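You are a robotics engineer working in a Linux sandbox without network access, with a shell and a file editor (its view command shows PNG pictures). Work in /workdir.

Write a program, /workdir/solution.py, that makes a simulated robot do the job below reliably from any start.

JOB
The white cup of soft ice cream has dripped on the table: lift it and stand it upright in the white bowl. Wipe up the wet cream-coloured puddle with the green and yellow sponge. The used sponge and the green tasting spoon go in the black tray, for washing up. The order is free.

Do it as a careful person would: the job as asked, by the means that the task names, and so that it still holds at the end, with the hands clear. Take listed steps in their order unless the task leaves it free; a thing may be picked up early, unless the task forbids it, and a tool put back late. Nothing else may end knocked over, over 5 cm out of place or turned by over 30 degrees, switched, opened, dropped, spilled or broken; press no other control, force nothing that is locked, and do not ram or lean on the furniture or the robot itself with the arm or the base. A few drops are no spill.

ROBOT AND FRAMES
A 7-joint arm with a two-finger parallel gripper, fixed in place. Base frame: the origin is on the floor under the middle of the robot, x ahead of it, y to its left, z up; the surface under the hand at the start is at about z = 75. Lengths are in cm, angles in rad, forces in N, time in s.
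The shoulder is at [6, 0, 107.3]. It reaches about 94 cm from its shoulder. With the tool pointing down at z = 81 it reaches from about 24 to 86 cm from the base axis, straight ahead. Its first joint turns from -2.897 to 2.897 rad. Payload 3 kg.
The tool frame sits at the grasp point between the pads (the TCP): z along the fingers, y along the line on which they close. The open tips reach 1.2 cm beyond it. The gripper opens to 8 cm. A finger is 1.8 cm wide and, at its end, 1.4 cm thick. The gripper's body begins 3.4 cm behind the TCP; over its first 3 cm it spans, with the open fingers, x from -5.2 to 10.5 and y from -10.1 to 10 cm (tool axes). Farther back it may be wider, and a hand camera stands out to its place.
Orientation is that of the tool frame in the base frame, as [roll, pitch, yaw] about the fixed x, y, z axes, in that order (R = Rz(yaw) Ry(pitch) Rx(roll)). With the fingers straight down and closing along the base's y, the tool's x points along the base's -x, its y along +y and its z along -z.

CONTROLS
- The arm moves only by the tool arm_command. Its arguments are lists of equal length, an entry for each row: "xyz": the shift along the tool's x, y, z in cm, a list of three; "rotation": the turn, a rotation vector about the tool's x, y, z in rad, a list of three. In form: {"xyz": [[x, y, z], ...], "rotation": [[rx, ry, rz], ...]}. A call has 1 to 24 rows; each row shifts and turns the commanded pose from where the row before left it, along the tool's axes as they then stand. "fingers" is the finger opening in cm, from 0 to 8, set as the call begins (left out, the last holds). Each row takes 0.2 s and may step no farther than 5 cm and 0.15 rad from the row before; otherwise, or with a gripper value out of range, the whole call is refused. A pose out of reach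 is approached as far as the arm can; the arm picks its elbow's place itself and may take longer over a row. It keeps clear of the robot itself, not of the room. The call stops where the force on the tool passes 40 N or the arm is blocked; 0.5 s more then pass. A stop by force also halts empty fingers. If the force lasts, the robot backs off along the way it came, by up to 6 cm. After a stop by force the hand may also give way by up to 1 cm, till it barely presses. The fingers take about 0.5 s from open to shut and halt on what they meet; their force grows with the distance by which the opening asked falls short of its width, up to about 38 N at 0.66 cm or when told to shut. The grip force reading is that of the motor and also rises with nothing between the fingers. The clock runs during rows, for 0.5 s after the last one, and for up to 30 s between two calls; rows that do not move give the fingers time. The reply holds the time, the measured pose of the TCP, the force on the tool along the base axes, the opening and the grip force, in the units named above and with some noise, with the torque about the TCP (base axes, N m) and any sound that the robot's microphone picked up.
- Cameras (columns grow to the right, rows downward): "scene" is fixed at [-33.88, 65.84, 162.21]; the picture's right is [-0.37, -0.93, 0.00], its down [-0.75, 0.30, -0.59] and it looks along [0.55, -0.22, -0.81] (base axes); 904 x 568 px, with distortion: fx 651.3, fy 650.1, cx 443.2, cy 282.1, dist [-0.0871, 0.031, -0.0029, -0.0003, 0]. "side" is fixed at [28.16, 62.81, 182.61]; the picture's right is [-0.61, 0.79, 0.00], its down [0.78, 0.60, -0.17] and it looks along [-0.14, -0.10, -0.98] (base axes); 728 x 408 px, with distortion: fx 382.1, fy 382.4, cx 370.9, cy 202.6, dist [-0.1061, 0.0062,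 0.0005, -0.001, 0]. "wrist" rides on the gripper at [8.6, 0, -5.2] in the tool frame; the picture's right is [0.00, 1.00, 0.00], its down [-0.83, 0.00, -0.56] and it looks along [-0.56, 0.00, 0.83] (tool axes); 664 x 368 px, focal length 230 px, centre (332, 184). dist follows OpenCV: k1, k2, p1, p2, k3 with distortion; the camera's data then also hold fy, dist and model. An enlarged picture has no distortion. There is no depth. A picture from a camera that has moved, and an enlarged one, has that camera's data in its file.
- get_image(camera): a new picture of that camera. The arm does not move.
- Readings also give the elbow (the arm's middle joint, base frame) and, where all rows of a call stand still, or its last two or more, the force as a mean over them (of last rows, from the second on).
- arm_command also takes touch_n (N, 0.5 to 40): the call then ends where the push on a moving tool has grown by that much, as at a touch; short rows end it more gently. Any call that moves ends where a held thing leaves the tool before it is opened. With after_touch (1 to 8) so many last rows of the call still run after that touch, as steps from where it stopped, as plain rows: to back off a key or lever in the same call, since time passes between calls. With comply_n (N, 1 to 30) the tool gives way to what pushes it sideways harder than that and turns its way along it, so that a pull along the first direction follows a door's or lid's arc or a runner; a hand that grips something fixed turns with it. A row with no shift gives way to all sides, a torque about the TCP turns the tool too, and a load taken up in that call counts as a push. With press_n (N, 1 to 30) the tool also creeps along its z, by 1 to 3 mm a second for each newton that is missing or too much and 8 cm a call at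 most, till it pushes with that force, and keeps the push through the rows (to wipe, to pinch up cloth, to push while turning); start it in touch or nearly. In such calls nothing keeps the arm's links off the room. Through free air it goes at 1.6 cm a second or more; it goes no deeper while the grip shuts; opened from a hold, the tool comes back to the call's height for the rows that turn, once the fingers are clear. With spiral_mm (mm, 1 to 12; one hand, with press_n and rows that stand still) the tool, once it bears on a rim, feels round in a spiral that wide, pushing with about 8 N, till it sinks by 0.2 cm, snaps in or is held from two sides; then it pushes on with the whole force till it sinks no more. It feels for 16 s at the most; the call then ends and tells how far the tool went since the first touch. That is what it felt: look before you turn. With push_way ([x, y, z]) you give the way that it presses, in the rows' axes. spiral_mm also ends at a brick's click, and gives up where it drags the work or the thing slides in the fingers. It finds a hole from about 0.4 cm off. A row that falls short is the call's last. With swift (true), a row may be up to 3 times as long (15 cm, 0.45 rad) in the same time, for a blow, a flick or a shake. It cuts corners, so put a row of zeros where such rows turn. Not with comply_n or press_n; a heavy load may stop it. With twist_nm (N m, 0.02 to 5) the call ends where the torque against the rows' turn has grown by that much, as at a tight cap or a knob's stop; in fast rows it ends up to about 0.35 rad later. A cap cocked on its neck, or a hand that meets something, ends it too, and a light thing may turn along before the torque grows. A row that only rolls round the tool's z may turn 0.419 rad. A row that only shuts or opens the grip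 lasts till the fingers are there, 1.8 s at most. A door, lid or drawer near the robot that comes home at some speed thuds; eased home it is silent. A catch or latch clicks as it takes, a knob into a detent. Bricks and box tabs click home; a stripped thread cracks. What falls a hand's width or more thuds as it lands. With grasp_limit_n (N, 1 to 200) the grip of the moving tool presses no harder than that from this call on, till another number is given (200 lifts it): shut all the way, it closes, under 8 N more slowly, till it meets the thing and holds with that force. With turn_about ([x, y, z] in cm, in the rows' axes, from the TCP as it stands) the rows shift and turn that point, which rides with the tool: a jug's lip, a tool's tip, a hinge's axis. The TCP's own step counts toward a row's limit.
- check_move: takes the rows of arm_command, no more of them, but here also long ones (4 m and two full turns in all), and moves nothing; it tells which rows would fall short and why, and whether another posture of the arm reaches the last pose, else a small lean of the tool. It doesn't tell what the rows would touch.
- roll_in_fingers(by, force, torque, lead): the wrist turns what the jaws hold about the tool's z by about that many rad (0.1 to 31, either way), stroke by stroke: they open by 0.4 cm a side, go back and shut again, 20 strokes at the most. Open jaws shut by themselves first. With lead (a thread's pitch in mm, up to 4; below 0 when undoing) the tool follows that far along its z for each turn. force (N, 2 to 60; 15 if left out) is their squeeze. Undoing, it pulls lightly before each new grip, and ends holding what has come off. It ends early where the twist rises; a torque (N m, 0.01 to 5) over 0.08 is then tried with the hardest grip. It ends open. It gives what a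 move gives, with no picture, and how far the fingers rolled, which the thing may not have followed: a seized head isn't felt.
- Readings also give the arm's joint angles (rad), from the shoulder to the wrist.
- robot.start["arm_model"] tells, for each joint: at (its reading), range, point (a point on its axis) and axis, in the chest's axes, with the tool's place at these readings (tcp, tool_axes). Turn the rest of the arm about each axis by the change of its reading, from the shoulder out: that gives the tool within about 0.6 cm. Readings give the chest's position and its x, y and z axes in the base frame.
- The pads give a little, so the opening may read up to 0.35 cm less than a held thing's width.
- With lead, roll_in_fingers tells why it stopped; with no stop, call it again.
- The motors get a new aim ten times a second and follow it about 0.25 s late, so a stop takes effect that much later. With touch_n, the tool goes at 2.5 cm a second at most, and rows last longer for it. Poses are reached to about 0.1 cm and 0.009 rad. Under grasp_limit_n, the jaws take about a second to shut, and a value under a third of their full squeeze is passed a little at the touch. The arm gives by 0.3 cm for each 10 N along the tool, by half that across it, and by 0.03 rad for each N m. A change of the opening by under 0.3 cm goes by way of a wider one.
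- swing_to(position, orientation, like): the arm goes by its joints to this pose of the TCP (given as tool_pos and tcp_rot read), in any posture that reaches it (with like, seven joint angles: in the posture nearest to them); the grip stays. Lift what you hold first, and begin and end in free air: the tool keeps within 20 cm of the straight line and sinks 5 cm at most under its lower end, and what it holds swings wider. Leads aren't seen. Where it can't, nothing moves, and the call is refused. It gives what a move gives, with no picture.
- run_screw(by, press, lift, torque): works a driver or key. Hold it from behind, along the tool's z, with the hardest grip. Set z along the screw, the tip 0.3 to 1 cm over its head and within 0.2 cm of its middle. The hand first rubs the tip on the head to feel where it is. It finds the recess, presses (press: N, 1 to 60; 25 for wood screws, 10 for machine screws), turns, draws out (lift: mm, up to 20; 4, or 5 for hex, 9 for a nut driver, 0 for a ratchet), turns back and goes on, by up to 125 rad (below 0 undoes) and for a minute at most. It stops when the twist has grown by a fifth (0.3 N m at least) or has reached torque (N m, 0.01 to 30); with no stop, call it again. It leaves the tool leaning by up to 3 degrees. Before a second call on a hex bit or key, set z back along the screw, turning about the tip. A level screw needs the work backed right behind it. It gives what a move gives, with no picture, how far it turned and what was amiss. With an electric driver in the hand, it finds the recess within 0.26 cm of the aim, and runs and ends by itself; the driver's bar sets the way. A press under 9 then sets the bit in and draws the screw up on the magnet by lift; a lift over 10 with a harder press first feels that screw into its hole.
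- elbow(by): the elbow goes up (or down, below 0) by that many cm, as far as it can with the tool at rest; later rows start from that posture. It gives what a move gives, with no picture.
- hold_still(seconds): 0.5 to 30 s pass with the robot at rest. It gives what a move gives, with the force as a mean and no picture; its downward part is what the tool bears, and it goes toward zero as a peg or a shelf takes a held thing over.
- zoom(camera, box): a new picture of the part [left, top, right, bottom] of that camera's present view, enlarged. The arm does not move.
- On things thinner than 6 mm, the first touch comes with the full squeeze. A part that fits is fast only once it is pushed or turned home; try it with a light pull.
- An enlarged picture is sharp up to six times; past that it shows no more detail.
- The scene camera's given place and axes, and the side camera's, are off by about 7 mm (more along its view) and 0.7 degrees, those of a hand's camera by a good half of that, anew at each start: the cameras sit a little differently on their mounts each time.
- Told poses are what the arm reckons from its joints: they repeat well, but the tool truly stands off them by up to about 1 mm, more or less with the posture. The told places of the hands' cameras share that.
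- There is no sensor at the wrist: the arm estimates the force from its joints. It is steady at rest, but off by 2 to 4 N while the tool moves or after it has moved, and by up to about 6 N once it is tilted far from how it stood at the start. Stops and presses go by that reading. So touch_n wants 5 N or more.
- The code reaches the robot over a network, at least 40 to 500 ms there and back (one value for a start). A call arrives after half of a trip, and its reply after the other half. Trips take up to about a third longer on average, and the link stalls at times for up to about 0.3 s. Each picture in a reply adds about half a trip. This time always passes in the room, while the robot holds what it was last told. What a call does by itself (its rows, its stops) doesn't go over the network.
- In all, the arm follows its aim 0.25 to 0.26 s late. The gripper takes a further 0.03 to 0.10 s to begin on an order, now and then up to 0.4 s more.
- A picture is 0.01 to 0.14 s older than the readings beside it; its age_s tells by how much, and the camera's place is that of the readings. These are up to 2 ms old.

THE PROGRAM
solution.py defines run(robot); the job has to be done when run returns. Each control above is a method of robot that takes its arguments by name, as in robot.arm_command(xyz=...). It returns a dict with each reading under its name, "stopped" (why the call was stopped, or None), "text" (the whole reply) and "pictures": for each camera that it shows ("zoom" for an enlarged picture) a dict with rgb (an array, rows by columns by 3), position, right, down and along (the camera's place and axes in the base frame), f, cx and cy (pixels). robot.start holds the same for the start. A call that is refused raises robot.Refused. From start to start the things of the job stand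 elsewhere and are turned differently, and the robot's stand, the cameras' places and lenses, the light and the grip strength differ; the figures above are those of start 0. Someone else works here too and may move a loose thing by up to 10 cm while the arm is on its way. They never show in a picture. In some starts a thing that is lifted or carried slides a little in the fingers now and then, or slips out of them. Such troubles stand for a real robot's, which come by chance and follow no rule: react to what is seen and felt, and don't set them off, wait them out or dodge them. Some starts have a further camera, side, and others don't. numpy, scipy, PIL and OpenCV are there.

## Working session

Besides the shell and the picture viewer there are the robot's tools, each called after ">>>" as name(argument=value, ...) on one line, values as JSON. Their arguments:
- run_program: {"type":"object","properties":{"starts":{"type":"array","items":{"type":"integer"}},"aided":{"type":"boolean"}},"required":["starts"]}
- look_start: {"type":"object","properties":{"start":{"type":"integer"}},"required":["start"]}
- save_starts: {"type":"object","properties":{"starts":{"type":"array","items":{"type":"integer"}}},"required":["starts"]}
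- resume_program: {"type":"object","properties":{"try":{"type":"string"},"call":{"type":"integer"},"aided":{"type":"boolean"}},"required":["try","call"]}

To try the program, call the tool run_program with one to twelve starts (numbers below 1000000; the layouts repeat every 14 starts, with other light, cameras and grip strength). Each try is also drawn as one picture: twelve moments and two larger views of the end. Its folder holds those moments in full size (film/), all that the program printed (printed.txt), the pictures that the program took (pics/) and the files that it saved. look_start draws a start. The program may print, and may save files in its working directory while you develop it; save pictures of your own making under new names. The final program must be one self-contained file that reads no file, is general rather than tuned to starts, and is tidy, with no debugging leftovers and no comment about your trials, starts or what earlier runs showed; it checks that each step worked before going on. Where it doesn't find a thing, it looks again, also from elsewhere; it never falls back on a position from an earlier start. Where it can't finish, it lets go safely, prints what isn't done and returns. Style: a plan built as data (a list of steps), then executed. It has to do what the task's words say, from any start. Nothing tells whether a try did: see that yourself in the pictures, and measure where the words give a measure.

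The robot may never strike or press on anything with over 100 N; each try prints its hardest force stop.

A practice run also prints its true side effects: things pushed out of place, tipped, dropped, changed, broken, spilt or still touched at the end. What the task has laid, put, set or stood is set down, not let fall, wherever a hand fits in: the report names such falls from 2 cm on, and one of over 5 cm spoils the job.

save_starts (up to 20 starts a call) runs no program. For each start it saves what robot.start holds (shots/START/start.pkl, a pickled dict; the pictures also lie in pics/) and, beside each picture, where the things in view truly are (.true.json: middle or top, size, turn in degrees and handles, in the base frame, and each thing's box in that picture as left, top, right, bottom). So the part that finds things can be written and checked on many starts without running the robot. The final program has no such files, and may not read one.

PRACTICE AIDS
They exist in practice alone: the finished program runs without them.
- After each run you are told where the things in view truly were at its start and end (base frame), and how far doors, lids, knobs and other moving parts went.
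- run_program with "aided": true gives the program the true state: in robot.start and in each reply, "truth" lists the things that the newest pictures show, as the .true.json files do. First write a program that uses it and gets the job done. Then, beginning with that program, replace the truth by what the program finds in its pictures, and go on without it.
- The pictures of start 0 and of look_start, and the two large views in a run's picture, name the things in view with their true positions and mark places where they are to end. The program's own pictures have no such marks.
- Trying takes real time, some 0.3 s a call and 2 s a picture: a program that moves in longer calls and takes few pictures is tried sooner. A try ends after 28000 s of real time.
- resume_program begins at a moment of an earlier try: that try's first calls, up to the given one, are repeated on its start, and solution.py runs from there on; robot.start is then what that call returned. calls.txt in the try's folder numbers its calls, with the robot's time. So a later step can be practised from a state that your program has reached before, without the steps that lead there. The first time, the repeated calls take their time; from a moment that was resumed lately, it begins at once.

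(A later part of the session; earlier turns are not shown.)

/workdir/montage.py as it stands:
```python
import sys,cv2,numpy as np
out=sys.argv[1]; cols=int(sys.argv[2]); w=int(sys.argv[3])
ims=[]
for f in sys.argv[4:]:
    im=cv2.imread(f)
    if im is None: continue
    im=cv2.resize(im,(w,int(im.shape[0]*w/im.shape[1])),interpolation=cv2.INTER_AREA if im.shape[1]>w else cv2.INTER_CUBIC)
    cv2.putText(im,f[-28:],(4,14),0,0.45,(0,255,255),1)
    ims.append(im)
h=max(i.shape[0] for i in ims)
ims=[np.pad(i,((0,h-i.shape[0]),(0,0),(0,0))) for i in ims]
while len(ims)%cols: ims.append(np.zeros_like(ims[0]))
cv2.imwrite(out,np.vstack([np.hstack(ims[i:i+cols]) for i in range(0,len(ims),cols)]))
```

View /workdir/v/c.png

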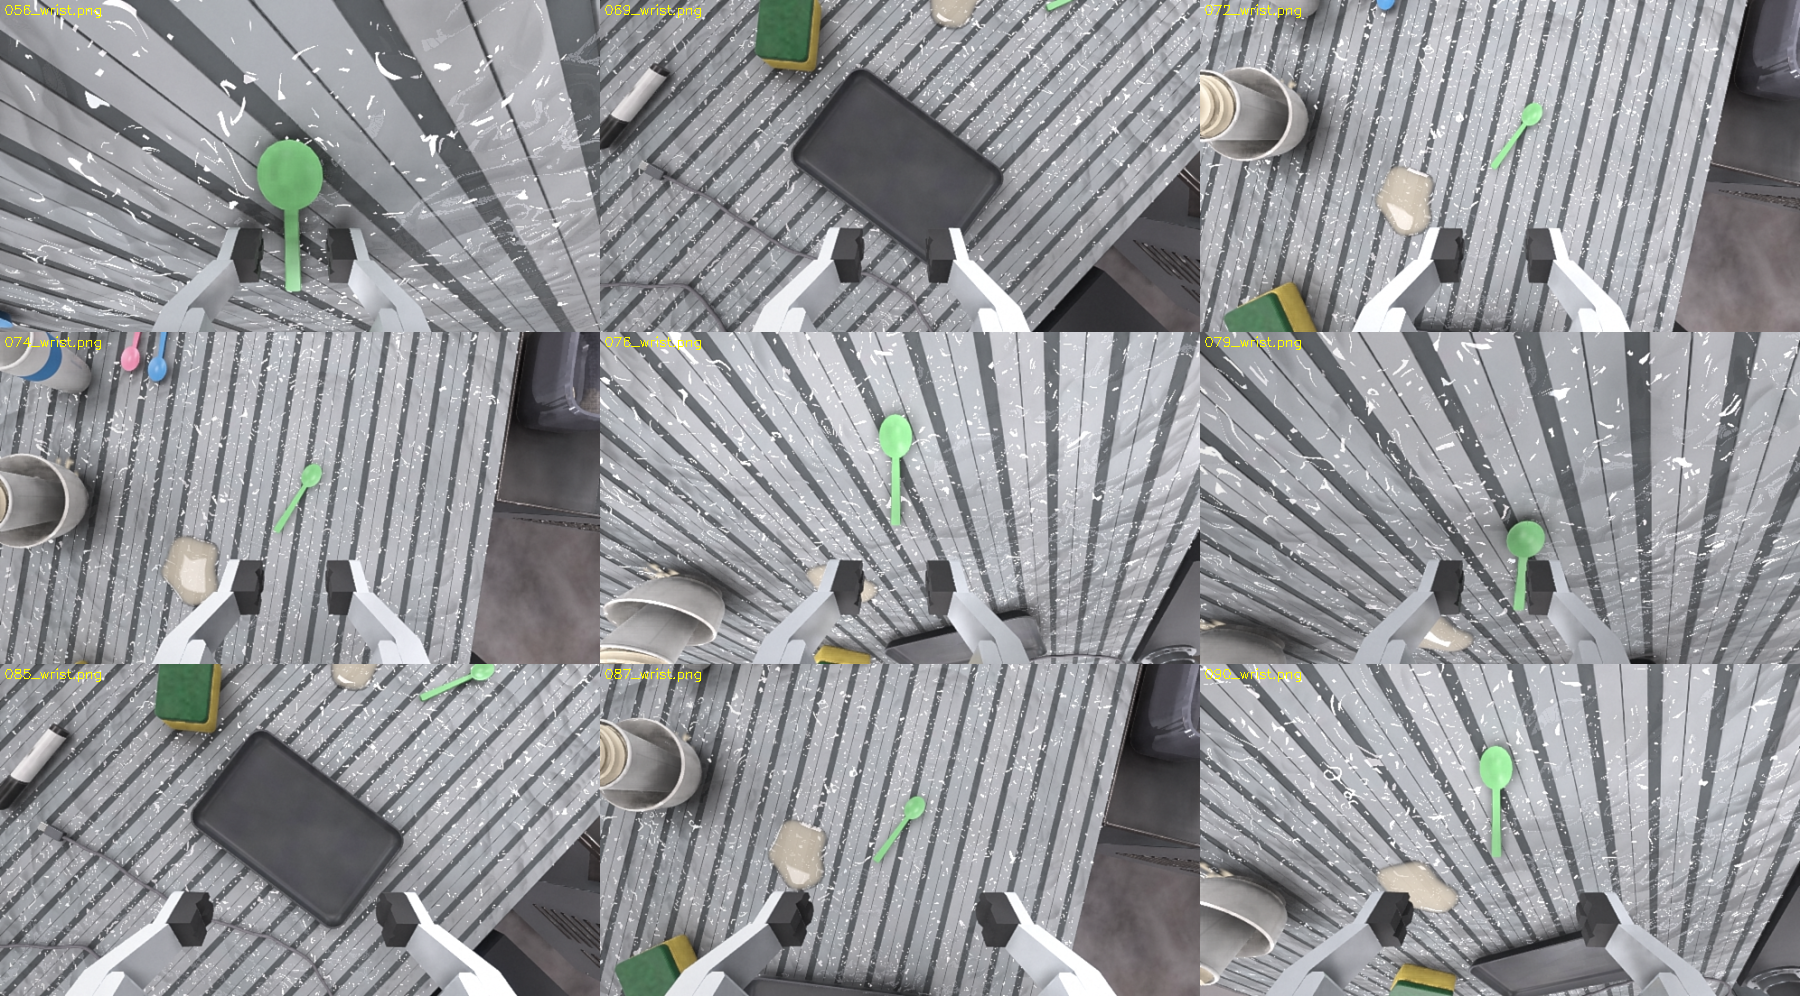

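View /workdir/v/a.png

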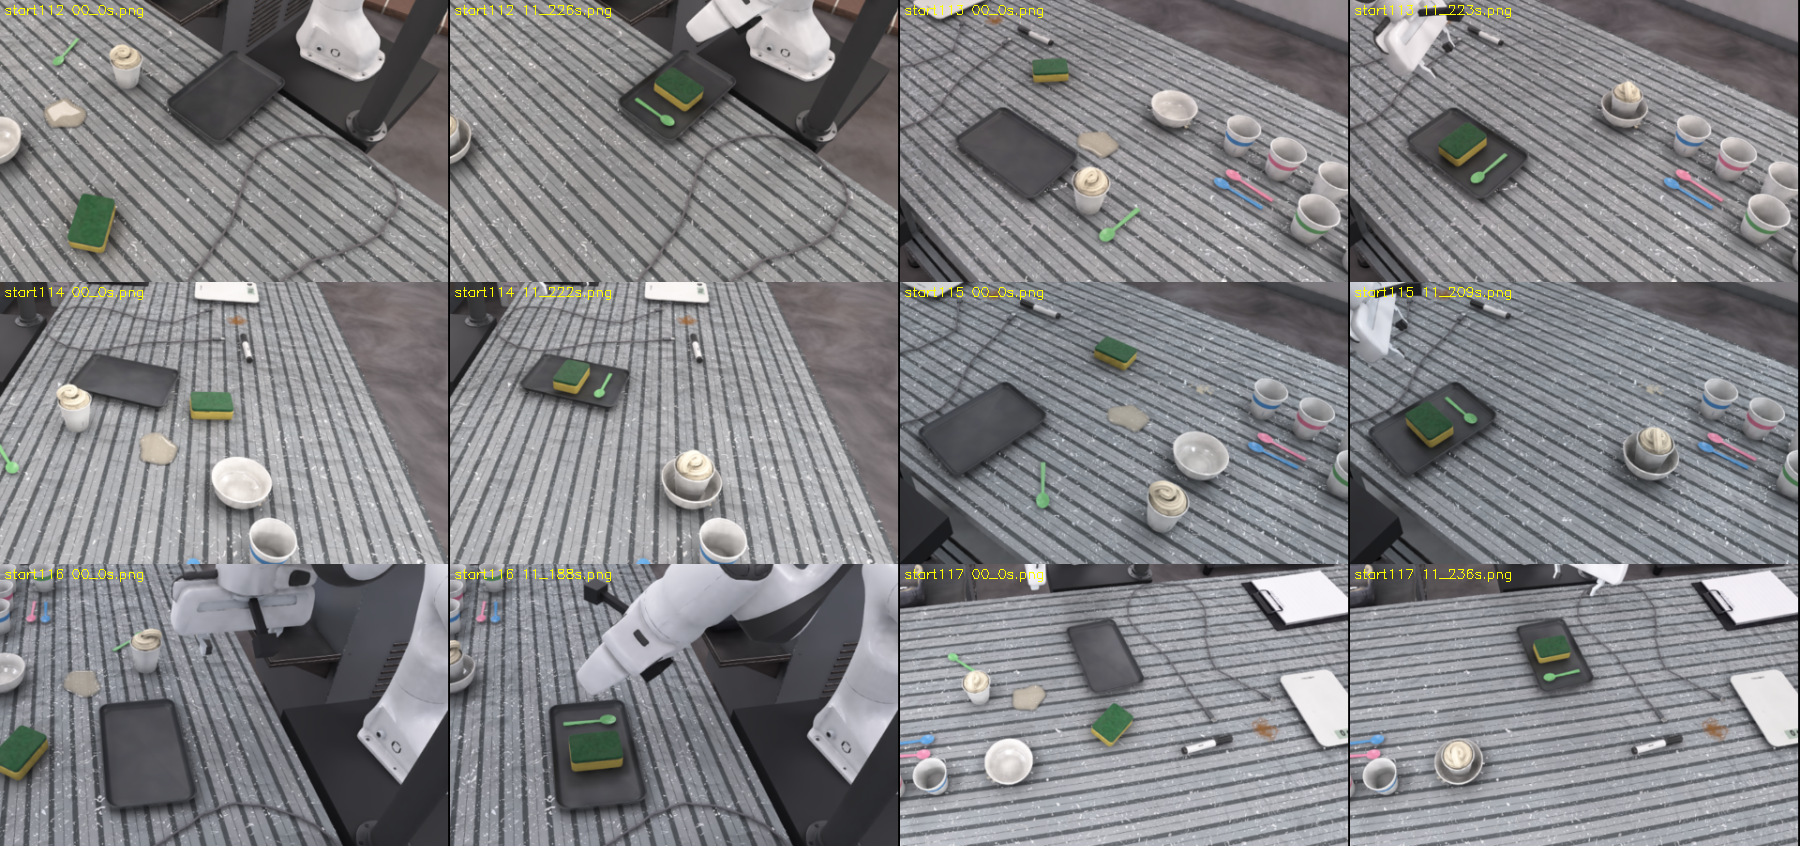

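View /workdir/v/b.png

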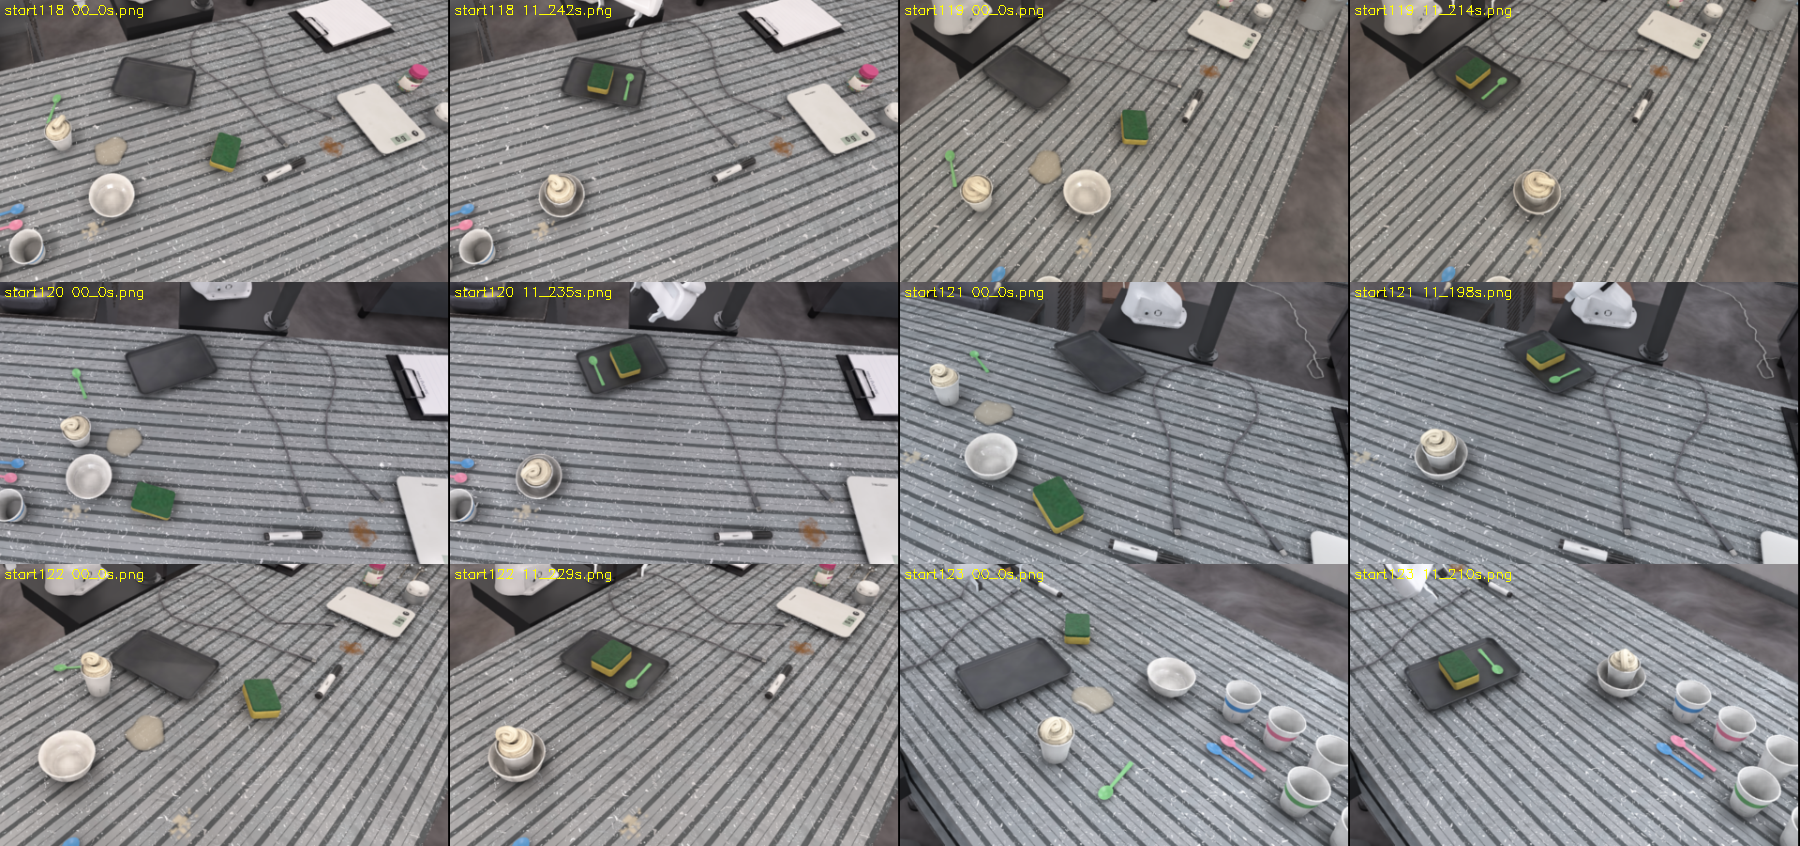

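>>> run_program(starts=[5004,17011,40322,77777,123456,250001,314159,420015,555555,678901,808082,999990])

```text
start 5004: the program ran to its end; ended at 226 s after 108 calls; force stops 0; side effects: none; picture: runs/019_start5004/film.png
truly, at the start (base frame, cm): small white ice cream cup middle [47.2, 62.5, 80.4], turned 35.0 degrees; sundae bowl middle [38.3, 82.9, 77.3], turned -55.0 degrees; tasting spoon middle [47.9, 50.1, 75.2], turned -117.0 degrees; serving tray middle [15.7, 50.3, 75.8], turned -122.0 degrees; sponge middle [5.9, 80.2, 76.6]; grey data lead middle [-14.5, 52.1, 75.2]
truly, at the end (base frame, cm): small white ice cream cup middle [38.3, 82.9, 81.1], turned 108.0 degrees; sundae bowl middle [38.3, 82.9, 77.3], turned -55.0 degrees; tasting spoon middle [9.3, 54.3, 75.6], turned -122.0 degrees; serving tray middle [15.9, 50.2, 75.8], turned -122.0 degrees; sponge middle [16.7, 49.8, 77.0]; grey data lead middle [-14.5, 52.1, 75.2]
The job is done.

start 17011: the program ran to its end; ended at 217 s after 107 calls; force stops 0; side effects: none; picture: runs/019_start17011/film.png
truly, at the start (base frame, cm): small white ice cream cup middle [39.5, 49.6, 80.4], turned 73.0 degrees; sundae bowl middle [37.8, 83.0, 77.3], turned 26.0 degrees; tasting spoon middle [47.0, 50.2, 75.2], turned -95.0 degrees; serving tray middle [18.7, 48.8, 75.8], turned -88.0 degrees; sponge middle [4.4, 74.7, 76.6]; reset key middle [54.2, -7.7, 114.8], slid to -0.0 (shut 0.0, open 0.2); upper right head knob middle [64.3, -3.9, 103.8], turned to 0.0 degrees (shut 0.0, open 180.0); lower right head knob middle [64.3, -3.9, 94.7], turned to 0.0 degrees (shut 0.0, open 180.0); firm key middle [56.5, -7.7, 114.8],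 slid to -0.0 (shut 0.0, open 0.2); vanilla lever middle [69.5, 1.5, 111.0], turned to -0.0 degrees (shut 0.0, open 40.0); soft key middle [58.8, -7.7, 114.8], slid to -0.0 (shut 0.0, open 0.2); freeze key middle [61.1, -7.7, 114.8], slid to -0.0 (shut 0.0, open 0.2); wash key middle [63.4, -7.7, 114.8], slid to -0.0 (shut 0.0, open 0.2)
truly, at the end (base frame, cm): small white ice cream cup middle [37.9, 83.0, 81.1], turned 106.0 degrees; sundae bowl middle [37.8, 83.0, 77.3], turned 26.0 degrees; tasting spoon middle [26.2, 49.1, 75.6], turned -88.0 degrees; serving tray middle [18.7, 48.8, 75.8], turned -88.0 degrees; sponge middle [17.8, 48.6, 77.0]; grey data lead middle [-19.5, 47.1, 75.2]
truly, parts that move: reset key slides from 0 (shut) to 2 (open) mm: -0 at the start, -0 to -0 on the way, -0 at the end; upper right head knob turns from 0 (shut) to 180 (open) degrees: 0 at the start, 0 to 0 on the way, 0 at the end; lower right head knob turns from 0 (shut) to 180 (open) degrees: 0 at the start, 0 to 0 on the way, 0 at the end; firm key slides from 0 (shut) to 2 (open) mm: -0 at the start, -0 to -0 on the way, -0 at the end; vanilla lever turns from 0 (shut) to 40 (open) degrees: -0 at the start, -0 to -0 on the way, -0 at the end; soft key slides from 0 (shut) to 2 (open) mm: -0 at the start, -0 to -0 on the way, -0 at the end; freeze key slides from 0 (shut) to 2 (open) mm: -0 at the start, -0 to -0 on the way, -0 at the end; wash key slides from 0 (shut) to 2 (open) mm: -0 at the start, -0 to -0 on the way, -0 at the end
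The job is done.

start 40322: the program ran to its end; ended at 216 s after 108 calls; force stops 0; side effects: none; picture: runs/019_start40322/film.png
truly, at the start (base frame, cm): small white ice cream cup middle [30.3, 45.5, 80.4], turned 89.0 degrees; sundae bowl middle [45.2, 80.6, 77.3], turned 133.0 degrees; tasting spoon middle [42.4, 33.3, 75.2], turned 43.0 degrees; serving tray middle [13.2, 53.5, 75.8], turned -12.0 degrees; sponge middle [21.3, 75.1, 76.6]
truly, at the end (base frame, cm): small white ice cream cup middle [45.4, 80.7, 81.1], turned 122.0 degrees; sundae bowl middle [45.2, 80.6, 77.3], turned 133.0 degrees; tasting spoon middle [14.5, 61.2, 75.6], turned -12.0 degrees; serving tray middle [13.3, 53.8, 75.8], turned -12.0 degrees; sponge middle [12.9, 53.2, 77.0]; grey data lead middle [-14.5, 47.1, 75.2]; data lead plug middle [-11.4, 77.2, 75.3], turned 105.0 degrees; marker pen middle [-7.0, 85.0, 75.9], turned -175.0 degrees
The job is done.

start 77777: the program ran to its end; ended at 202 s after 108 calls; force stops 0; side effects: none; picture: runs/019_start77777/film.png
truly, at the start (base frame, cm): small white ice cream cup middle [47.5, 58.1, 80.4], turned -91.0 degrees; sundae bowl middle [30.8, 76.9, 77.3], turned 8.0 degrees; tasting spoon middle [46.1, 46.0, 75.2], turned -123.0 degrees; serving tray middle [10.4, 39.5, 75.8], turned 179.0 degrees; sponge middle [6.2, 75.5, 76.6]; grey data lead middle [-19.5, 47.1, 75.2]; data lead plug middle [-16.4, 77.2, 75.3], turned 105.0 degrees
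truly, at the end (base frame, cm): small white ice cream cup middle [30.8, 76.9, 81.1], turned -73.0 degrees; sundae bowl middle [30.8, 76.9, 77.3], turned 8.0 degrees; tasting spoon middle [10.6, 47.0, 75.6], turned 178.0 degrees; serving tray middle [10.4, 39.5, 75.8], turned 179.0 degrees; sponge middle [10.3, 38.8, 77.0]; grey data lead middle [-19.5, 47.1, 75.2]
The job is done.

start 123456: the program ran to its end; ended at 201 s after 108 calls; force stops 0; side effects: none; picture: runs/019_start123456/film.png
truly, at the start (base frame, cm): small white ice cream cup middle [33.7, 49.0, 80.4], turned 79.0 degrees; sundae bowl middle [32.3, 81.7, 77.3], turned -28.0 degrees; tasting spoon middle [43.7, 51.7, 75.2], turned -54.0 degrees; serving tray middle [8.6, 53.2, 75.8], turned -91.0 degrees; sponge middle [10.5, 76.4, 76.6]; grey data lead middle [-19.5, 47.1, 75.2]; data lead plug middle [-16.4, 77.2, 75.3], turned 105.0 degrees; data lead plug middle [-35.1, 74.4, 75.3], turned 130.0 degrees
truly, at the end (base frame, cm): small white ice cream cup middle [32.2, 81.6, 81.1], turned 111.0 degrees; sundae bowl middle [32.3, 81.7, 77.3], turned -28.0 degrees; tasting spoon middle [15.8, 52.7, 75.6], turned -92.0 degrees; serving tray middle [8.2, 53.3, 75.8], turned -91.0 degrees; sponge middle [7.2, 53.2, 77.0]; grey data lead middle [-19.5, 47.1, 75.2]; data lead plug middle [-16.4, 77.2, 75.3], turned 105.0 degrees
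The job is done.

start 250001: the program ran to its end; ended at 211 s after 109 calls; force stops 0; side effects: none; picture: runs/019_start250001/film.png
truly, at the start (base frame, cm): small white ice cream cup middle [48.1, 44.9, 80.4], turned 6.0 degrees; sundae bowl middle [48.1, 60.6, 77.3], turned 170.0 degrees; tasting spoon middle [26.2, 37.7, 75.2], turned -52.0 degrees; serving tray middle [6.8, 41.4, 75.8], turned 170.0 degrees; sponge middle [16.7, 80.2, 76.6]; grey data lead middle [-19.5, 47.1, 75.2]
truly, at the end (base frame, cm): small white ice cream cup middle [48.1, 60.7, 81.1], turned 104.0 degrees; sundae bowl middle [48.1, 60.6, 77.3], turned 170.0 degrees; tasting spoon middle [8.4, 48.6, 75.6], turned -10.0 degrees; serving tray middle [6.8, 41.4, 75.8], turned 170.0 degrees; sponge middle [6.8, 40.3, 77.0]; grey data lead middle [-19.5, 47.1, 75.2]
The job is done.

start 314159: the program ran to its end; ended at 231 s after 115 calls; force stops 0; side effects: none; picture: runs/019_start314159/film.png
truly, at the start (base frame, cm): small white ice cream cup middle [20.8, 56.5, 80.4], turned -32.0 degrees; sundae bowl middle [50.9, 72.2, 77.3], turned 172.0 degrees; tasting spoon middle [44.7, 36.7, 75.2], turned -67.0 degrees; serving tray middle [13.2, 42.1, 75.8], turned -90.0 degrees; sponge middle [13.8, 68.6, 76.6]; reset key middle [59.2, -7.7, 114.8], slid to -0.0 (shut 0.0, open 0.2); vanilla lever middle [74.5, 1.5, 111.0], turned to -0.0 degrees (shut 0.0, open 40.0); firm key middle [61.5, -7.7, 114.8], slid to -0.0 (shut 0.0, open 0.2); upper right head knob middle [69.3, -3.9, 103.8], turned to 0.0 degrees (shut 0.0, open 180.0); lower right head knob middle [69.3, -3.9, 94.7], turned to 0.0 degrees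 (shut 0.0, open 180.0)
truly, at the end (base frame, cm): small white ice cream cup middle [51.0, 72.2, 81.1], turned -87.0 degrees; sundae bowl middle [50.9, 72.2, 77.3], turned 172.0 degrees; tasting spoon middle [20.3, 41.9, 75.6], turned -91.0 degrees; serving tray middle [12.6, 42.1, 75.8], turned -90.0 degrees; sponge middle [11.6, 42.2, 77.0]; grey data lead middle [-14.5, 47.1, 75.2]
truly, parts that move: reset key slides from 0 (shut) to 2 (open) mm: -0 at the start, -0 to -0 on the way, -0 at the end; vanilla lever turns from 0 (shut) to 40 (open) degrees: -0 at the start, -0 to -0 on the way, -0 at the end; firm key slides from 0 (shut) to 2 (open) mm: -0 at the start, -0 to -0 on the way, -0 at the end; upper right head knob turns from 0 (shut) to 180 (open) degrees: 0 at the start, 0 to 0 on the way, 0 at the end; lower right head knob turns from 0 (shut) to 180 (open) degrees: 0 at the start, 0 to 0 on the way, 0 at the end
Setback in 'stand the cup in the bowl': the cup has been moved
The job is done.

start 420015: the program ran to its end; ended at 237 s after 107 calls; force stops 0; side effects: none; picture: runs/019_start420015/film.png
truly, at the start (base frame, cm): small white ice cream cup middle [39.5, 49.6, 80.4], turned 73.0 degrees; sundae bowl middle [37.8, 83.0, 77.3], turned 26.0 degrees; tasting spoon middle [47.0, 50.2, 75.2], turned -95.0 degrees; serving tray middle [18.7, 48.8, 75.8], turned -88.0 degrees; sponge middle [4.4, 74.7, 76.6]; grey data lead middle [-19.5, 47.1, 75.2]; data lead plug middle [-16.5, 77.2, 75.3], turned 105.0 degrees
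truly, at the end (base frame, cm): small white ice cream cup middle [37.9, 83.1, 81.1], turned 106.0 degrees; sundae bowl middle [37.8, 83.0, 77.3], turned 26.0 degrees; tasting spoon middle [26.1, 48.9, 75.6], turned -88.0 degrees; serving tray middle [18.5, 48.8, 75.8], turned -88.0 degrees; sponge middle [17.7, 48.7, 77.0]; grey data lead middle [-19.5, 47.1, 75.2]
The job is done.

start 555555: the program ran to its end; ended at 223 s after 108 calls; force stops 0; side effects: none; picture: runs/019_start555555/film.png
truly, at the start (base frame, cm): small white ice cream cup middle [47.5, 58.1, 80.4], turned -91.0 degrees; sundae bowl middle [30.8, 76.9, 77.3], turned 8.0 degrees; tasting spoon middle [46.1, 46.0, 75.2], turned -123.0 degrees; serving tray middle [10.4, 39.5, 75.8], turned 179.0 degrees; sponge middle [6.2, 75.5, 76.6]; upper right head knob middle [64.3, -3.9, 103.8], turned to 0.0 degrees (shut 0.0, open 180.0); vanilla lever middle [69.5, 1.5, 111.0], turned to -0.0 degrees (shut 0.0, open 40.0); twist lever middle [75.7, 1.5, 111.0], turned to -0.0 degrees (shut 0.0, open 40.0)
truly, at the end (base frame, cm): small white ice cream cup middle [30.8, 76.8, 81.1], turned -73.0 degrees; sundae bowl middle [30.8, 76.9, 77.3], turned 8.0 degrees; tasting spoon middle [10.5, 46.9, 75.6], turned 179.0 degrees; serving tray middle [10.4, 39.5, 75.8], turned 179.0 degrees; sponge middle [10.6, 38.4, 77.0]; grey data lead middle [-19.5, 47.1, 75.2]
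truly, parts that move: upper right head knob turns from 0 (shut) to 180 (open) degrees: 0 at the start, 0 to 0 on the way, 0 at the end; vanilla lever turns from 0 (shut) to 40 (open) degrees: -0 at the start, -0 to -0 on the way, -0 at the end; twist lever turns from 0 (shut) to 40 (open) degrees: -0 at the start, -0 to -0 on the way, -0 at the end
The job is done.

start 678901: the program ran to its end; ended at 236 s after 124 calls; force stops 0; side effects: none; picture: runs/019_start678901/film.png
truly, at the start (base frame, cm): small white ice cream cup middle [20.8, 56.5, 80.4], turned -32.0 degrees; sundae bowl middle [50.9, 72.2, 77.3], turned 172.0 degrees; tasting spoon middle [44.7, 36.7, 75.2], turned -67.0 degrees; serving tray middle [13.2, 42.1, 75.8], turned -90.0 degrees; sponge middle [13.8, 68.6, 76.6]; grey data lead middle [-14.5, 47.1, 75.2]
truly, at the end (base frame, cm): small white ice cream cup middle [51.1, 72.2, 81.1], turned -81.0 degrees; sundae bowl middle [50.9, 72.2, 77.3], turned 172.0 degrees; tasting spoon middle [20.7, 42.3, 75.6], turned -90.0 degrees; serving tray middle [13.3, 42.1, 75.8], turned -90.0 degrees; sponge middle [12.3, 42.2, 77.0]; grey data lead middle [-14.5, 47.1, 75.2]
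Setback in 'stand the cup in the bowl': stopped in row 8: the held thing left the tool; the commanded pose is now the measured one
The job is done.

start 808082: the program ran to its end; ended at 364 s after 174 calls; force stops 0; side effects: none; picture: runs/019_start808082/film.png
truly, at the start (base frame, cm): small white ice cream cup middle [30.3, 45.5, 80.4], turned 89.0 degrees; sundae bowl middle [45.2, 80.6, 77.3], turned 133.0 degrees; tasting spoon middle [42.4, 33.3, 75.2], turned 44.0 degrees; serving tray middle [13.2, 53.5, 75.8], turned -12.0 degrees; sponge middle [21.3, 75.1, 76.6]
truly, at the end (base frame, cm): small white ice cream cup middle [30.3, 45.5, 80.4], turned 89.0 degrees; sundae bowl middle [45.2, 80.6, 77.3], turned 133.0 degrees; tasting spoon middle [14.8, 60.8, 75.6], turned -12.0 degrees; serving tray middle [13.2, 53.5, 75.8], turned -12.0 degrees; sponge middle [13.0, 52.5, 77.0]; grey data lead middle [-14.5, 47.1, 75.2]; data lead plug middle [-11.5, 77.2, 75.3], turned 105.0 degrees; marker pen middle [-7.0, 85.0, 75.9], turned -175.0 degrees
truly, parts that move: lower right head knob turns from 0 (shut) to 180 (open) degrees: 0 at the start, 0 to 0 on the way, 0 at the end
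Setback in 'stand the cup in the bowl': no grasp of the cup will do
Setback in 'stand the cup in the bowl': no grasp of the cup will do
Setback in 'stand the cup in the bowl': no grasp of the cup will do
Setback in 'put the spoon in the tray': the spoon has been moved
Setback in 'stand the cup in the bowl': no grasp of the cup will do
Setback in 'stand the cup in the bowl': no grasp of the cup will do
Setback in 'stand the cup in the bowl': no grasp of the cup will do
Setback in 'stand the cup in the bowl': no grasp of the cup will do
Setback in 'stand the cup in the bowl': no grasp of the cup will do
Setback in 'stand the cup in the bowl': no grasp of the cup will do
Setback in 'stand the cup in the bowl': no grasp of the cup will do
Setback in 'stand the cup in the bowl': no grasp of the cup will do
Setback in 'stand the cup in the bowl': no grasp of the cup will do
Not done: stand the cup in the bowl

start 999990: the program ran to its end; ended at 304 s after 145 calls; force stops 0; side effects: none; picture: runs/019_start999990/film.png
truly, at the start (base frame, cm): small white ice cream cup middle [43.7, 49.4, 80.4], turned -60.0 degrees; sundae bowl middle [48.7, 64.9, 77.3], turned -3.0 degrees; tasting spoon middle [30.0, 51.4, 75.2], turned 165.0 degrees; serving tray middle [6.9, 47.6, 75.8], turned -175.0 degrees; sponge middle [13.3, 78.3, 76.6]; grey data lead middle [-19.5, 47.1, 75.2]
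truly, at the end (base frame, cm): small white ice cream cup middle [49.1, 64.3, 81.1], turned -82.0 degrees; sundae bowl middle [48.7, 64.9, 77.3], turned -3.0 degrees; tasting spoon middle [6.4, 55.4, 75.6], turned -175.0 degrees; serving tray middle [6.9, 47.9, 75.8], turned -175.0 degrees; sponge middle [6.9, 47.1, 77.0]; grey data lead middle [-19.5, 47.1, 75.2]
Setback in 'stand the cup in the bowl': stopped in row 8: the held thing left the tool; the commanded pose is now the measured one
Setback in 'put the spoon in the tray': stopped in row 8: the held thing left the tool; the commanded pose is now the measured one
The job is done.
```

```bash
cd /workdir; rm -rf parts_v4; cp -r parts parts_v4; cat build.sh lg.sh dev.py replay.py; grep -n "DBG" parts/*.py | cut -c1-200; ls runs/019_start808082/pics | grep png | head -20 | tr '\n' ' '
```

```text
#!/bin/bash
# build.sh [extra files]: dev build; FINAL=1 strips the dev hooks
cd /workdir
if [ -n "$FINAL" ]; then cat parts/*.py | grep -v "if DBG:" > solution.py
else cat parts/*.py | sed 's/if DBG:print(/if DBG:log(/; s/if DBG:dbg_/if True:dbg_/; s/if DBG:log(/if True:log(/' > solution.py; cat dev.py "$@" >> solution.py; fi
python3 -m py_compile solution.py
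#!/bin/bash
# lg.sh RUN : log without finder candidates
grep -v '^cup \[\|^bowl \[\|^sponge \[\|^spoon \[\|^puddle \[' runs/$1*/log.txt | sed 's/ mean force.*//; s/tNoneyNone//; s/array//; s/ q \[[^]]*\]//' | cut -c1-${2:-200}


import pickle
np.set_printoptions(precision=2,suppress=True,linewidth=190)
DBG=False
LOG=open('log.txt','w')
def log(*a):print(*a,file=LOG,flush=True)
def dbg_move(h,o):
    s=h.state;tr=''
    for t in s.get('truth',[]):
        if t['name'] in WATCH and (t['name']!='tasting spoon' or t['centre'][0]<56):
            k=(t['centre'],t.get('tilt'),t.get('yaw'))
            if WATCH[t['name']]!=k:WATCH[t['name']]=k;tr+=f" {t['name'].split()[-1]}{t['centre']}t{t.get('tilt')}y{t.get('yaw')}"+(str([c[2] for c in t['corners']]) if 'corners' in t else '')
    extra=[l for l in s['text'].split('\n') if l.split(':')[0] not in('time_s','tool_pos','tcp_rot','contact_force','ft_torque','opening','finger_force','joint angles','elbow',"joints allow a turn about the tool's z of",'chest position','chest axes')]
    log(f"{s['time_s']:5.1f}",s['tool_pos'],'q',np.round(s['joint angles'],1).tolist(),'F',s['contact_force'],'o',s['opening'],s['finger_force'],o or '',tr,*[e[:330] for e in extra])
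WATCH=dict.fromkeys(['small white ice cream cup','sundae bowl','tasting spoon','serving tray','sponge'])
def dbg_pic(job,w=90,wrist=False):
    h=job.hand;wrist and h.look();v=View(h.robot.start['pictures']['scene']);u=v.pixels(h.pose.at+[0,0,1])
    u=np.clip(u,[w,w*.63],[903-w,567-w*.63]);h.robot.zoom(camera='scene',box=[int(u[0]-w),int(u[1]-w*.63),int(u[0]+w),int(u[1]+w*.63)])
NAMES={'cup':'small white ice cream cup','bowl':'sundae bowl','spoon':'tasting spoon','sponge':'sponge','tray':'serving tray'}
def dbg_err(job,name,thing):
    t=WATCH.get(NAMES.get(name))
    return f'err {thing.at[0]-t[0][0]:+.2f} {thing.at[1]-t[0][1]:+.2f}' if t and thing else ''
"""Rebuild the wrist views of a dev run with the truth at that time."""
import glob,re,json,ast,os,pickle,sys,time
exec(''.join(open('/workdir/parts/'+f).read() for f in ('00_head.py','10_view.py','20_find.py','30_arm.py','40_job.py')));DBG=False
np.set_printoptions(precision=2,suppress=True,linewidth=190)
def load(run):
    d=glob.glob(f'/workdir/runs/{run}')[0];L=open(d+'/log.txt').read().split('\n')
    m=[l for l in L if l.startswith('CAL')][0];fix=np.array([float(x) for x in re.findall(r'-?[\d.]+(?:e-?\d+)?',m[:m.index(']')])])
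    ev=[];T={}
    for l in L:
        m=re.match(r'\s*([\d.]+) \[.*? o ([\d.]+) ([\d.]+)',l)
        if not m:continue
        for n,c,y in re.findall(r' (cup|bowl|spoon|tray|sponge)(\[[^\]]*\])t[^y]*y(None|-?[\d.]+)',l):T={**T,n:(np.array(ast.literal_eval(c)),None if y=='None' else float(y))}
        ev.append((float(m[1]),float(m[2]),float(m[3]),T))
    calls=[l.split() for l in open(d+'/calls.txt') if l[0].isdigit()]
    pics=sorted(f for f in glob.glob(d+'/pics/*.png') if '/000_' not in f);shots=[c for c in calls if c[3] in('get_image','zoom')]
    first={}
    for e in ev:first={**e[3],**first}
    for p,c in zip(pics,shots):
        if 'wrist' not in p:continue
        t=float(c[1]);e=([x for x in ev if x[0]<=t+.01] or ev[:1])[-1]
        j=json.load(open(p[:-3]+'json'));pic={k:(np.array(v) if isinstance(v,list) else v) for k,v in j.items()};pic['rgb']=cv2.imread(p)[...,::-1].copy()
        v=View(pic);cam=np.array([[0,1,0],[-.829,0,-.559],[-.559,0,.829]]).T;R=v.axes@Rotation.from_matrix(cam).as_matrix().T;pose=Pose(v.place-R@CAMERA,R)
        hid=[pose.outward(c*[1.2,1,1]+[0,0,.2]) for c in fingers(e[1])];T={**first,**e[3]};held=None
        if e[2]>3:
            held=min(BODIES,key=lambda n:np.linalg.norm(T[n][0]-pose.at))
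            drop={'cup':6.6,'spoon':1.2,'sponge':2.6}[held];hid.append(Pose.upright(np.r_[T[held][0][:2],pose.at[2]-drop],pose.yaw).outward(BODIES[held]))
        yield dict(t=t,file=p,view=View(pic,fix,hid),T=T,held=held,pose=pose,opening=e[1])
def shown(v,at,z,r=3):return v.sample(v.clear,Grid(at,r,r/3).at(z))[1].mean()
parts/20_find.py:108:        if DBG:print('cup',guess,middle,round(radius,2),round(share,2),round(score.max(),2))
parts/20_find.py:139:        if DBG:print('bowl',guess,thin,middle,round(radius,2),round(share,2),round(score.max(),2))
parts/20_find.py:163:    if DBG:print('tray',middle,*np.round(edges,2),round(in_sight,2),round(filled,2))
parts/20_find.py:183:        if DBG:print('sponge',middle,round(length,2),round(width,2),round(filled,2))
parts/20_find.py:201:        if DBG:print('spoon',points.mean(0),round(high-low,2),np.array(ends),round(np.ptp(across),2))
parts/20_find.py:222:        if DBG:print('puddle',puddle.at,round(puddle.radius,2),round(len(points) * grid.step ** 2,1))
parts/20_find.py:236:    if DBG:print('film',round(seen[inside].mean(),2),(np.percentile(cv2.medianBlur(warmth, 5)[inside&seen],[50,90,99])-np.median(warmth[seen & ~inside]))*100)
parts/30_arm.py:140:        if DBG:dbg_move(self,{k:v for k,v in arguments.items() if k not in('xyz','rotation','position','orientation','like','push_way')} if 'xyz' in arguments else 'swing')
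parts/40_job.py:169:        if DBG:print('FOUND',name,len(views),thing and (thing.at,round(np.degrees(thing.yaw)),round(float(thing.radius),2)),dbg_err(self,name,thing))
parts/40_job.py:238:    if DBG:print('CAL',hand.camera_fix.round(5).tolist(),job.table,agreeing)
parts/40_job.py:250:    if DBG:print('OTHERS',[o.at[:2] for o in job.others])
parts/50_steps.py:147:    if DBG:dbg_pic(job)
parts/50_steps.py:155:    if DBG:print('INHAND',middle-rim[:2],round(_,2),round(share,2))
parts/50_steps.py:349:        if DBG:log('SETBACK',setback)
parts/50_steps.py:350:        if DBG:dbg_pic(job)
parts/50_steps.py:363:                if DBG:log('POSTPONED')
parts/50_steps.py:365:            if DBG:log('=====',step.words,holds.get(step))
000_scene.png 000_side.png 000_wrist.png 001_scene.png 005_wrist.png 007_wrist.png 009_wrist.png 012_wrist.png 014_wrist.png 017_wrist.png 019_wrist.png 023_wrist.png 026_wrist.png 030_wrist.png 033_wrist.png 037_wrist.png 039_wrist.png 042_wrist.png 044_wrist.png 050_wrist.png 
```

```bash
cd /workdir/runs/019_start808082/pics && python3 ../../../montage.py ../../../v/c.png 3 600 $(ls *wrist.png | sed -n 2,10p)
```

```text
(no output)
```

View /workdir/v/c.png

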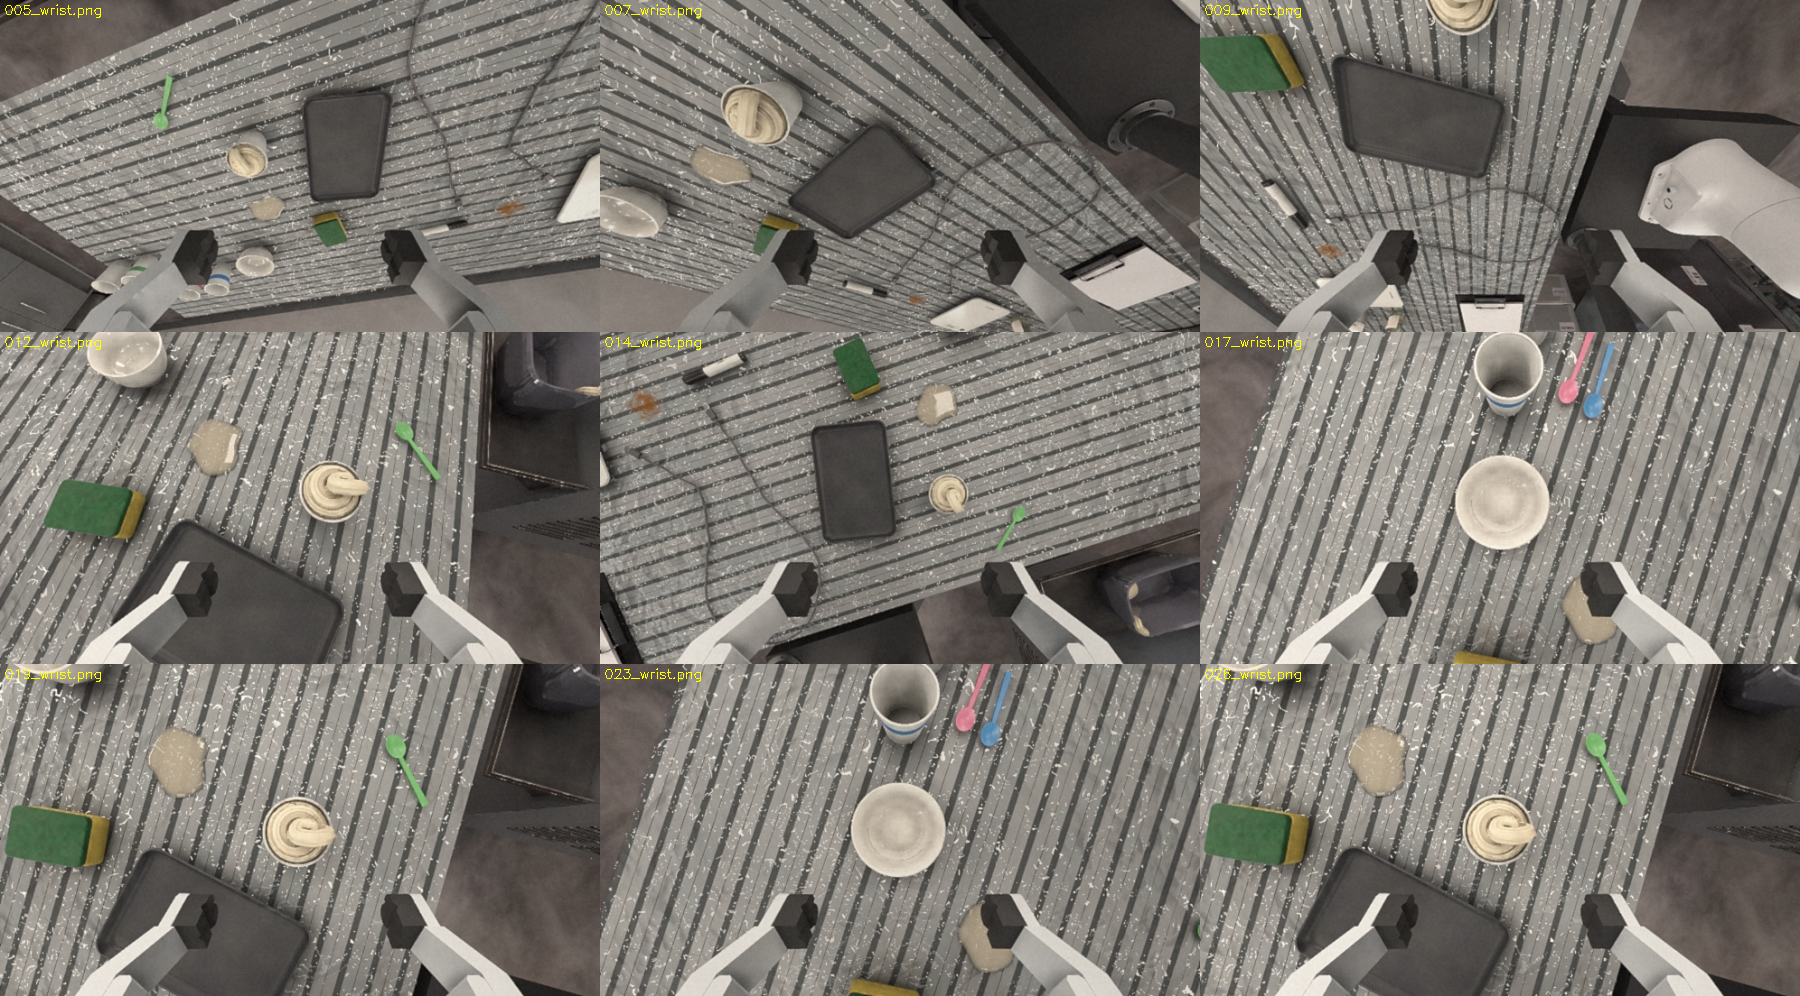

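```bash
cd /workdir && ./build.sh && echo ok
```

```text
ok
```

>>> run_program(starts=[808082], aided=true)

```text
start 808082: the program ran to its end; ended at 367 s after 175 calls; force stops 0; side effects: none; picture: runs/020_start808082/film.png
truly, at the start (base frame, cm): small white ice cream cup middle [30.3, 45.5, 80.4], turned 89.0 degrees; sundae bowl middle [45.2, 80.6, 77.3], turned 133.0 degrees; tasting spoon middle [42.4, 33.3, 75.2], turned 44.0 degrees; serving tray middle [13.2, 53.5, 75.8], turned -12.0 degrees; sponge middle [21.3, 75.1, 76.6]
truly, at the end (base frame, cm): small white ice cream cup middle [30.3, 45.5, 80.4], turned 89.0 degrees; sundae bowl middle [45.2, 80.6, 77.3], turned 133.0 degrees; tasting spoon middle [14.8, 60.8, 75.6], turned -12.0 degrees; serving tray middle [13.2, 53.5, 75.8], turned -12.0 degrees; sponge middle [13.0, 52.7, 77.0]; grey data lead middle [-14.5, 47.1, 75.2]; data lead plug middle [-11.5, 77.2, 75.3], turned 105.0 degrees; marker pen middle [-7.0, 85.0, 75.9], turned -175.0 degrees
Setback in 'stand the cup in the bowl': no grasp of the cup will do
Setback in 'stand the cup in the bowl': no grasp of the cup will do
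Setback in 'stand the cup in the bowl': no grasp of the cup will do
Setback in 'stand the cup in the bowl': no grasp of the cup will do
Setback in 'stand the cup in the bowl': no grasp of the cup will do
Setback in 'stand the cup in the bowl': no grasp of the cup will do
Setback in 'stand the cup in the bowl': no grasp of the cup will do
Setback in 'stand the cup in the bowl': no grasp of the cup will do
Setback in 'stand the cup in the bowl': no grasp of the cup will do
Setback in 'stand the cup in the bowl': no grasp of the cup will do
Setback in 'stand the cup in the bowl': no grasp of the cup will do
Setback in 'stand the cup in the bowl': no grasp of the cup will do
Not done: stand the cup in the bowl
```

```bash
cd /workdir && cp solution_017.py solution.py; grep -v '^cup \[\|^sponge \[\|^spoon \[\|^puddle \[' runs/020*/log.txt | grep -v '^ *[0-9.]* \[' | cut -c1-220 | head -60
```

```text
===== look the table over None
FOUND cup 1 (array([-5.28, -5.04, 75.  ]), 300, 3.44) 
bowl [35.56 40.78] False [35.2 39.8] 5.53 0.33 0.77
bowl [35.56 40.78] True [36.02 40.64] 5.84 0.27 0.77
bowl [43.36 81.88] False [43.44 81.86] 5.49 1.0 0.77
bowl [43.36 81.88] True [43.45 81.89] 5.16 0.39 0.77
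bowl [31.06 69.88] False [30.2  70.12] 5.41 0.39 0.77
bowl [31.06 69.88] True [31.14 69.94] 5.16 0.18 0.77
bowl [46.36  0.88] False [45.15  1.08] 5.29 0.31 0.77
bowl [46.36  0.88] True [45.44  0.14] 5.28 0.03 0.77
bowl [28.66 44.08] False [27.88 43.43] 5.16 0.44 0.77
bowl [28.66 44.08] True [28.49 44.15] 5.59 0.0 0.77
FOUND bowl 1 (array([43.44, 81.86, 75.  ]), 0, 5.49) 
FOUND spoon 1 (array([39.86, 35.48, 75.  ]), 40, 0.0) 
FOUND sponge 1 (array([19.59, 76.67, 75.  ]), 94, 0.0) 
tray [11.26 55.66] 0.84 0.53 1.0 1.0
FOUND tray 1 (array([11.26, 55.66, 75.  ]), 77, 0.0) 
CAL [0.00091, 0.00471, -0.00173, -0.0361, 0.10745, 0.10036] 74.9955335746523 586
FOUND cup 5 (array([30.41, 45.49, 75.  ]), 285, 3.57) err +0.11 -0.01
bowl [21.78 48.92] False [21.7  48.51] 5.31 0.06 0.72
bowl [21.78 48.92] True [22.28 49.08] 5.73 0.1 0.72
bowl [45.58 81.42] False [45.36 81.06] 5.61 1.0 0.72
bowl [45.58 81.42] True [45.39 81.07] 5.36 0.47 0.72
bowl [31.18 46.62] False [31.72 47.92] 5.84 0.2 0.72
bowl [31.18 46.62] True [31.25 45.6 ] 5.59 0.13 0.72
bowl [62.98 88.92] False [63.53 87.59] 5.84 0.55 0.72
bowl [62.98 88.92] True [64.05 87.95] 5.64 0.02 0.72
bowl [43.48 78.12] False [44.26 78.46] 5.48 0.32 0.72
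bowl [43.48 78.12] True [42.52 79.16] 5.63 0.07 0.72
FOUND bowl 5 (array([45.36, 81.06, 75.  ]), 0, 5.61) err +0.16 +0.46
FOUND spoon 5 (array([42.61, 33.29, 75.  ]), 42, 0.0) err +0.21 -0.01
FOUND sponge 5 (array([21.27, 75.24, 75.  ]), 96, 0.0) err -0.03 +0.14
tray [13.12 53.58] 1.03 0.79 1.0 1.0
FOUND tray 5 (array([13.12, 53.58, 75.  ]), 78, 0.0) err -0.08 +0.08
FOUND puddle 5 (array([34.9 , 64.52, 75.  ]), 0, 4.57) 
OTHERS [array([-0.42,  3.92]), array([6.18, 3.92]), array([11.58,  7.22]), array([2.88, 9.32]), array([ 8.88, 12.92]), array([59.58, 86.72]), array([41.58, 74.72]), array([15.18, 12.62]), array([55.08, 82.22]), array([-3
===== stand the cup in the bowl None
bowl [45.36 81.06] False [45.21 80.57] 5.59 1.0 1.0
bowl [45.36 81.06] True [45.23 80.59] 5.31 0.54 1.0
bowl [45.36 80.46] False [45.21 80.57] 5.59 1.0 1.0
bowl [45.36 80.46] True [45.23 80.59] 5.31 0.53 1.0
bowl [38.16 65.46] False [38.36 64.58] 5.83 0.36 1.0
bowl [38.16 65.46] True [38.54 64.99] 5.29 0.04 1.0
FOUND bowl 1 (array([45.21, 80.57, 75.  ]), 0, 5.59) err +0.01 -0.03
FOUND cup 1 (array([30.29, 45.52, 75.  ]), 280, 3.58) err -0.01 +0.02
FOUND cup 1 (array([30.26, 45.51, 75.  ]), 280, 3.58) err -0.04 +0.01
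FOUND spoon 1 (array([42.55, 33.3 , 75.  ]), 42, 0.0) err +0.15 -0.00
tray [14.06 53.44] 0.37 0.87 0.62 0.6
FOUND tray 1 (array([14.06, 53.44, 75.  ]), 78, 0.0) err +0.86 -0.06
SETBACK no grasp of the cup will do
bowl [45.21 80.57] False [45.2  80.63] 5.57 1.0 1.0
bowl [45.21 80.57] True [45.2  80.65] 5.3 0.57 1.0
bowl [45.21 80.57] False [45.2  80.63] 5.57 1.0 1.0
bowl [45.21 80.57] True [45.2  80.65] 5.3 0.57 1.0
bowl [38.01 64.97] False [37.68 64.19] 5.51 0.44 1.0
bowl [38.01 64.97] True [38.22 64.89] 5.36 0.06 1.0
FOUND bowl 1 (array([45.2 , 80.63, 75.  ]), 0, 5.57) err +0.00 +0.03
FOUND cup 1 (array([30.27, 45.48, 75.  ]), 280, 3.56) err -0.03 -0.02
FOUND cup 1 (array([30.27, 45.48, 75.  ]), 280, 3.56) err -0.03 -0.02
FOUND spoon 1 (array([42.53, 33.26, 75.  ]), 42, 0.0) err +0.13 -0.04
```

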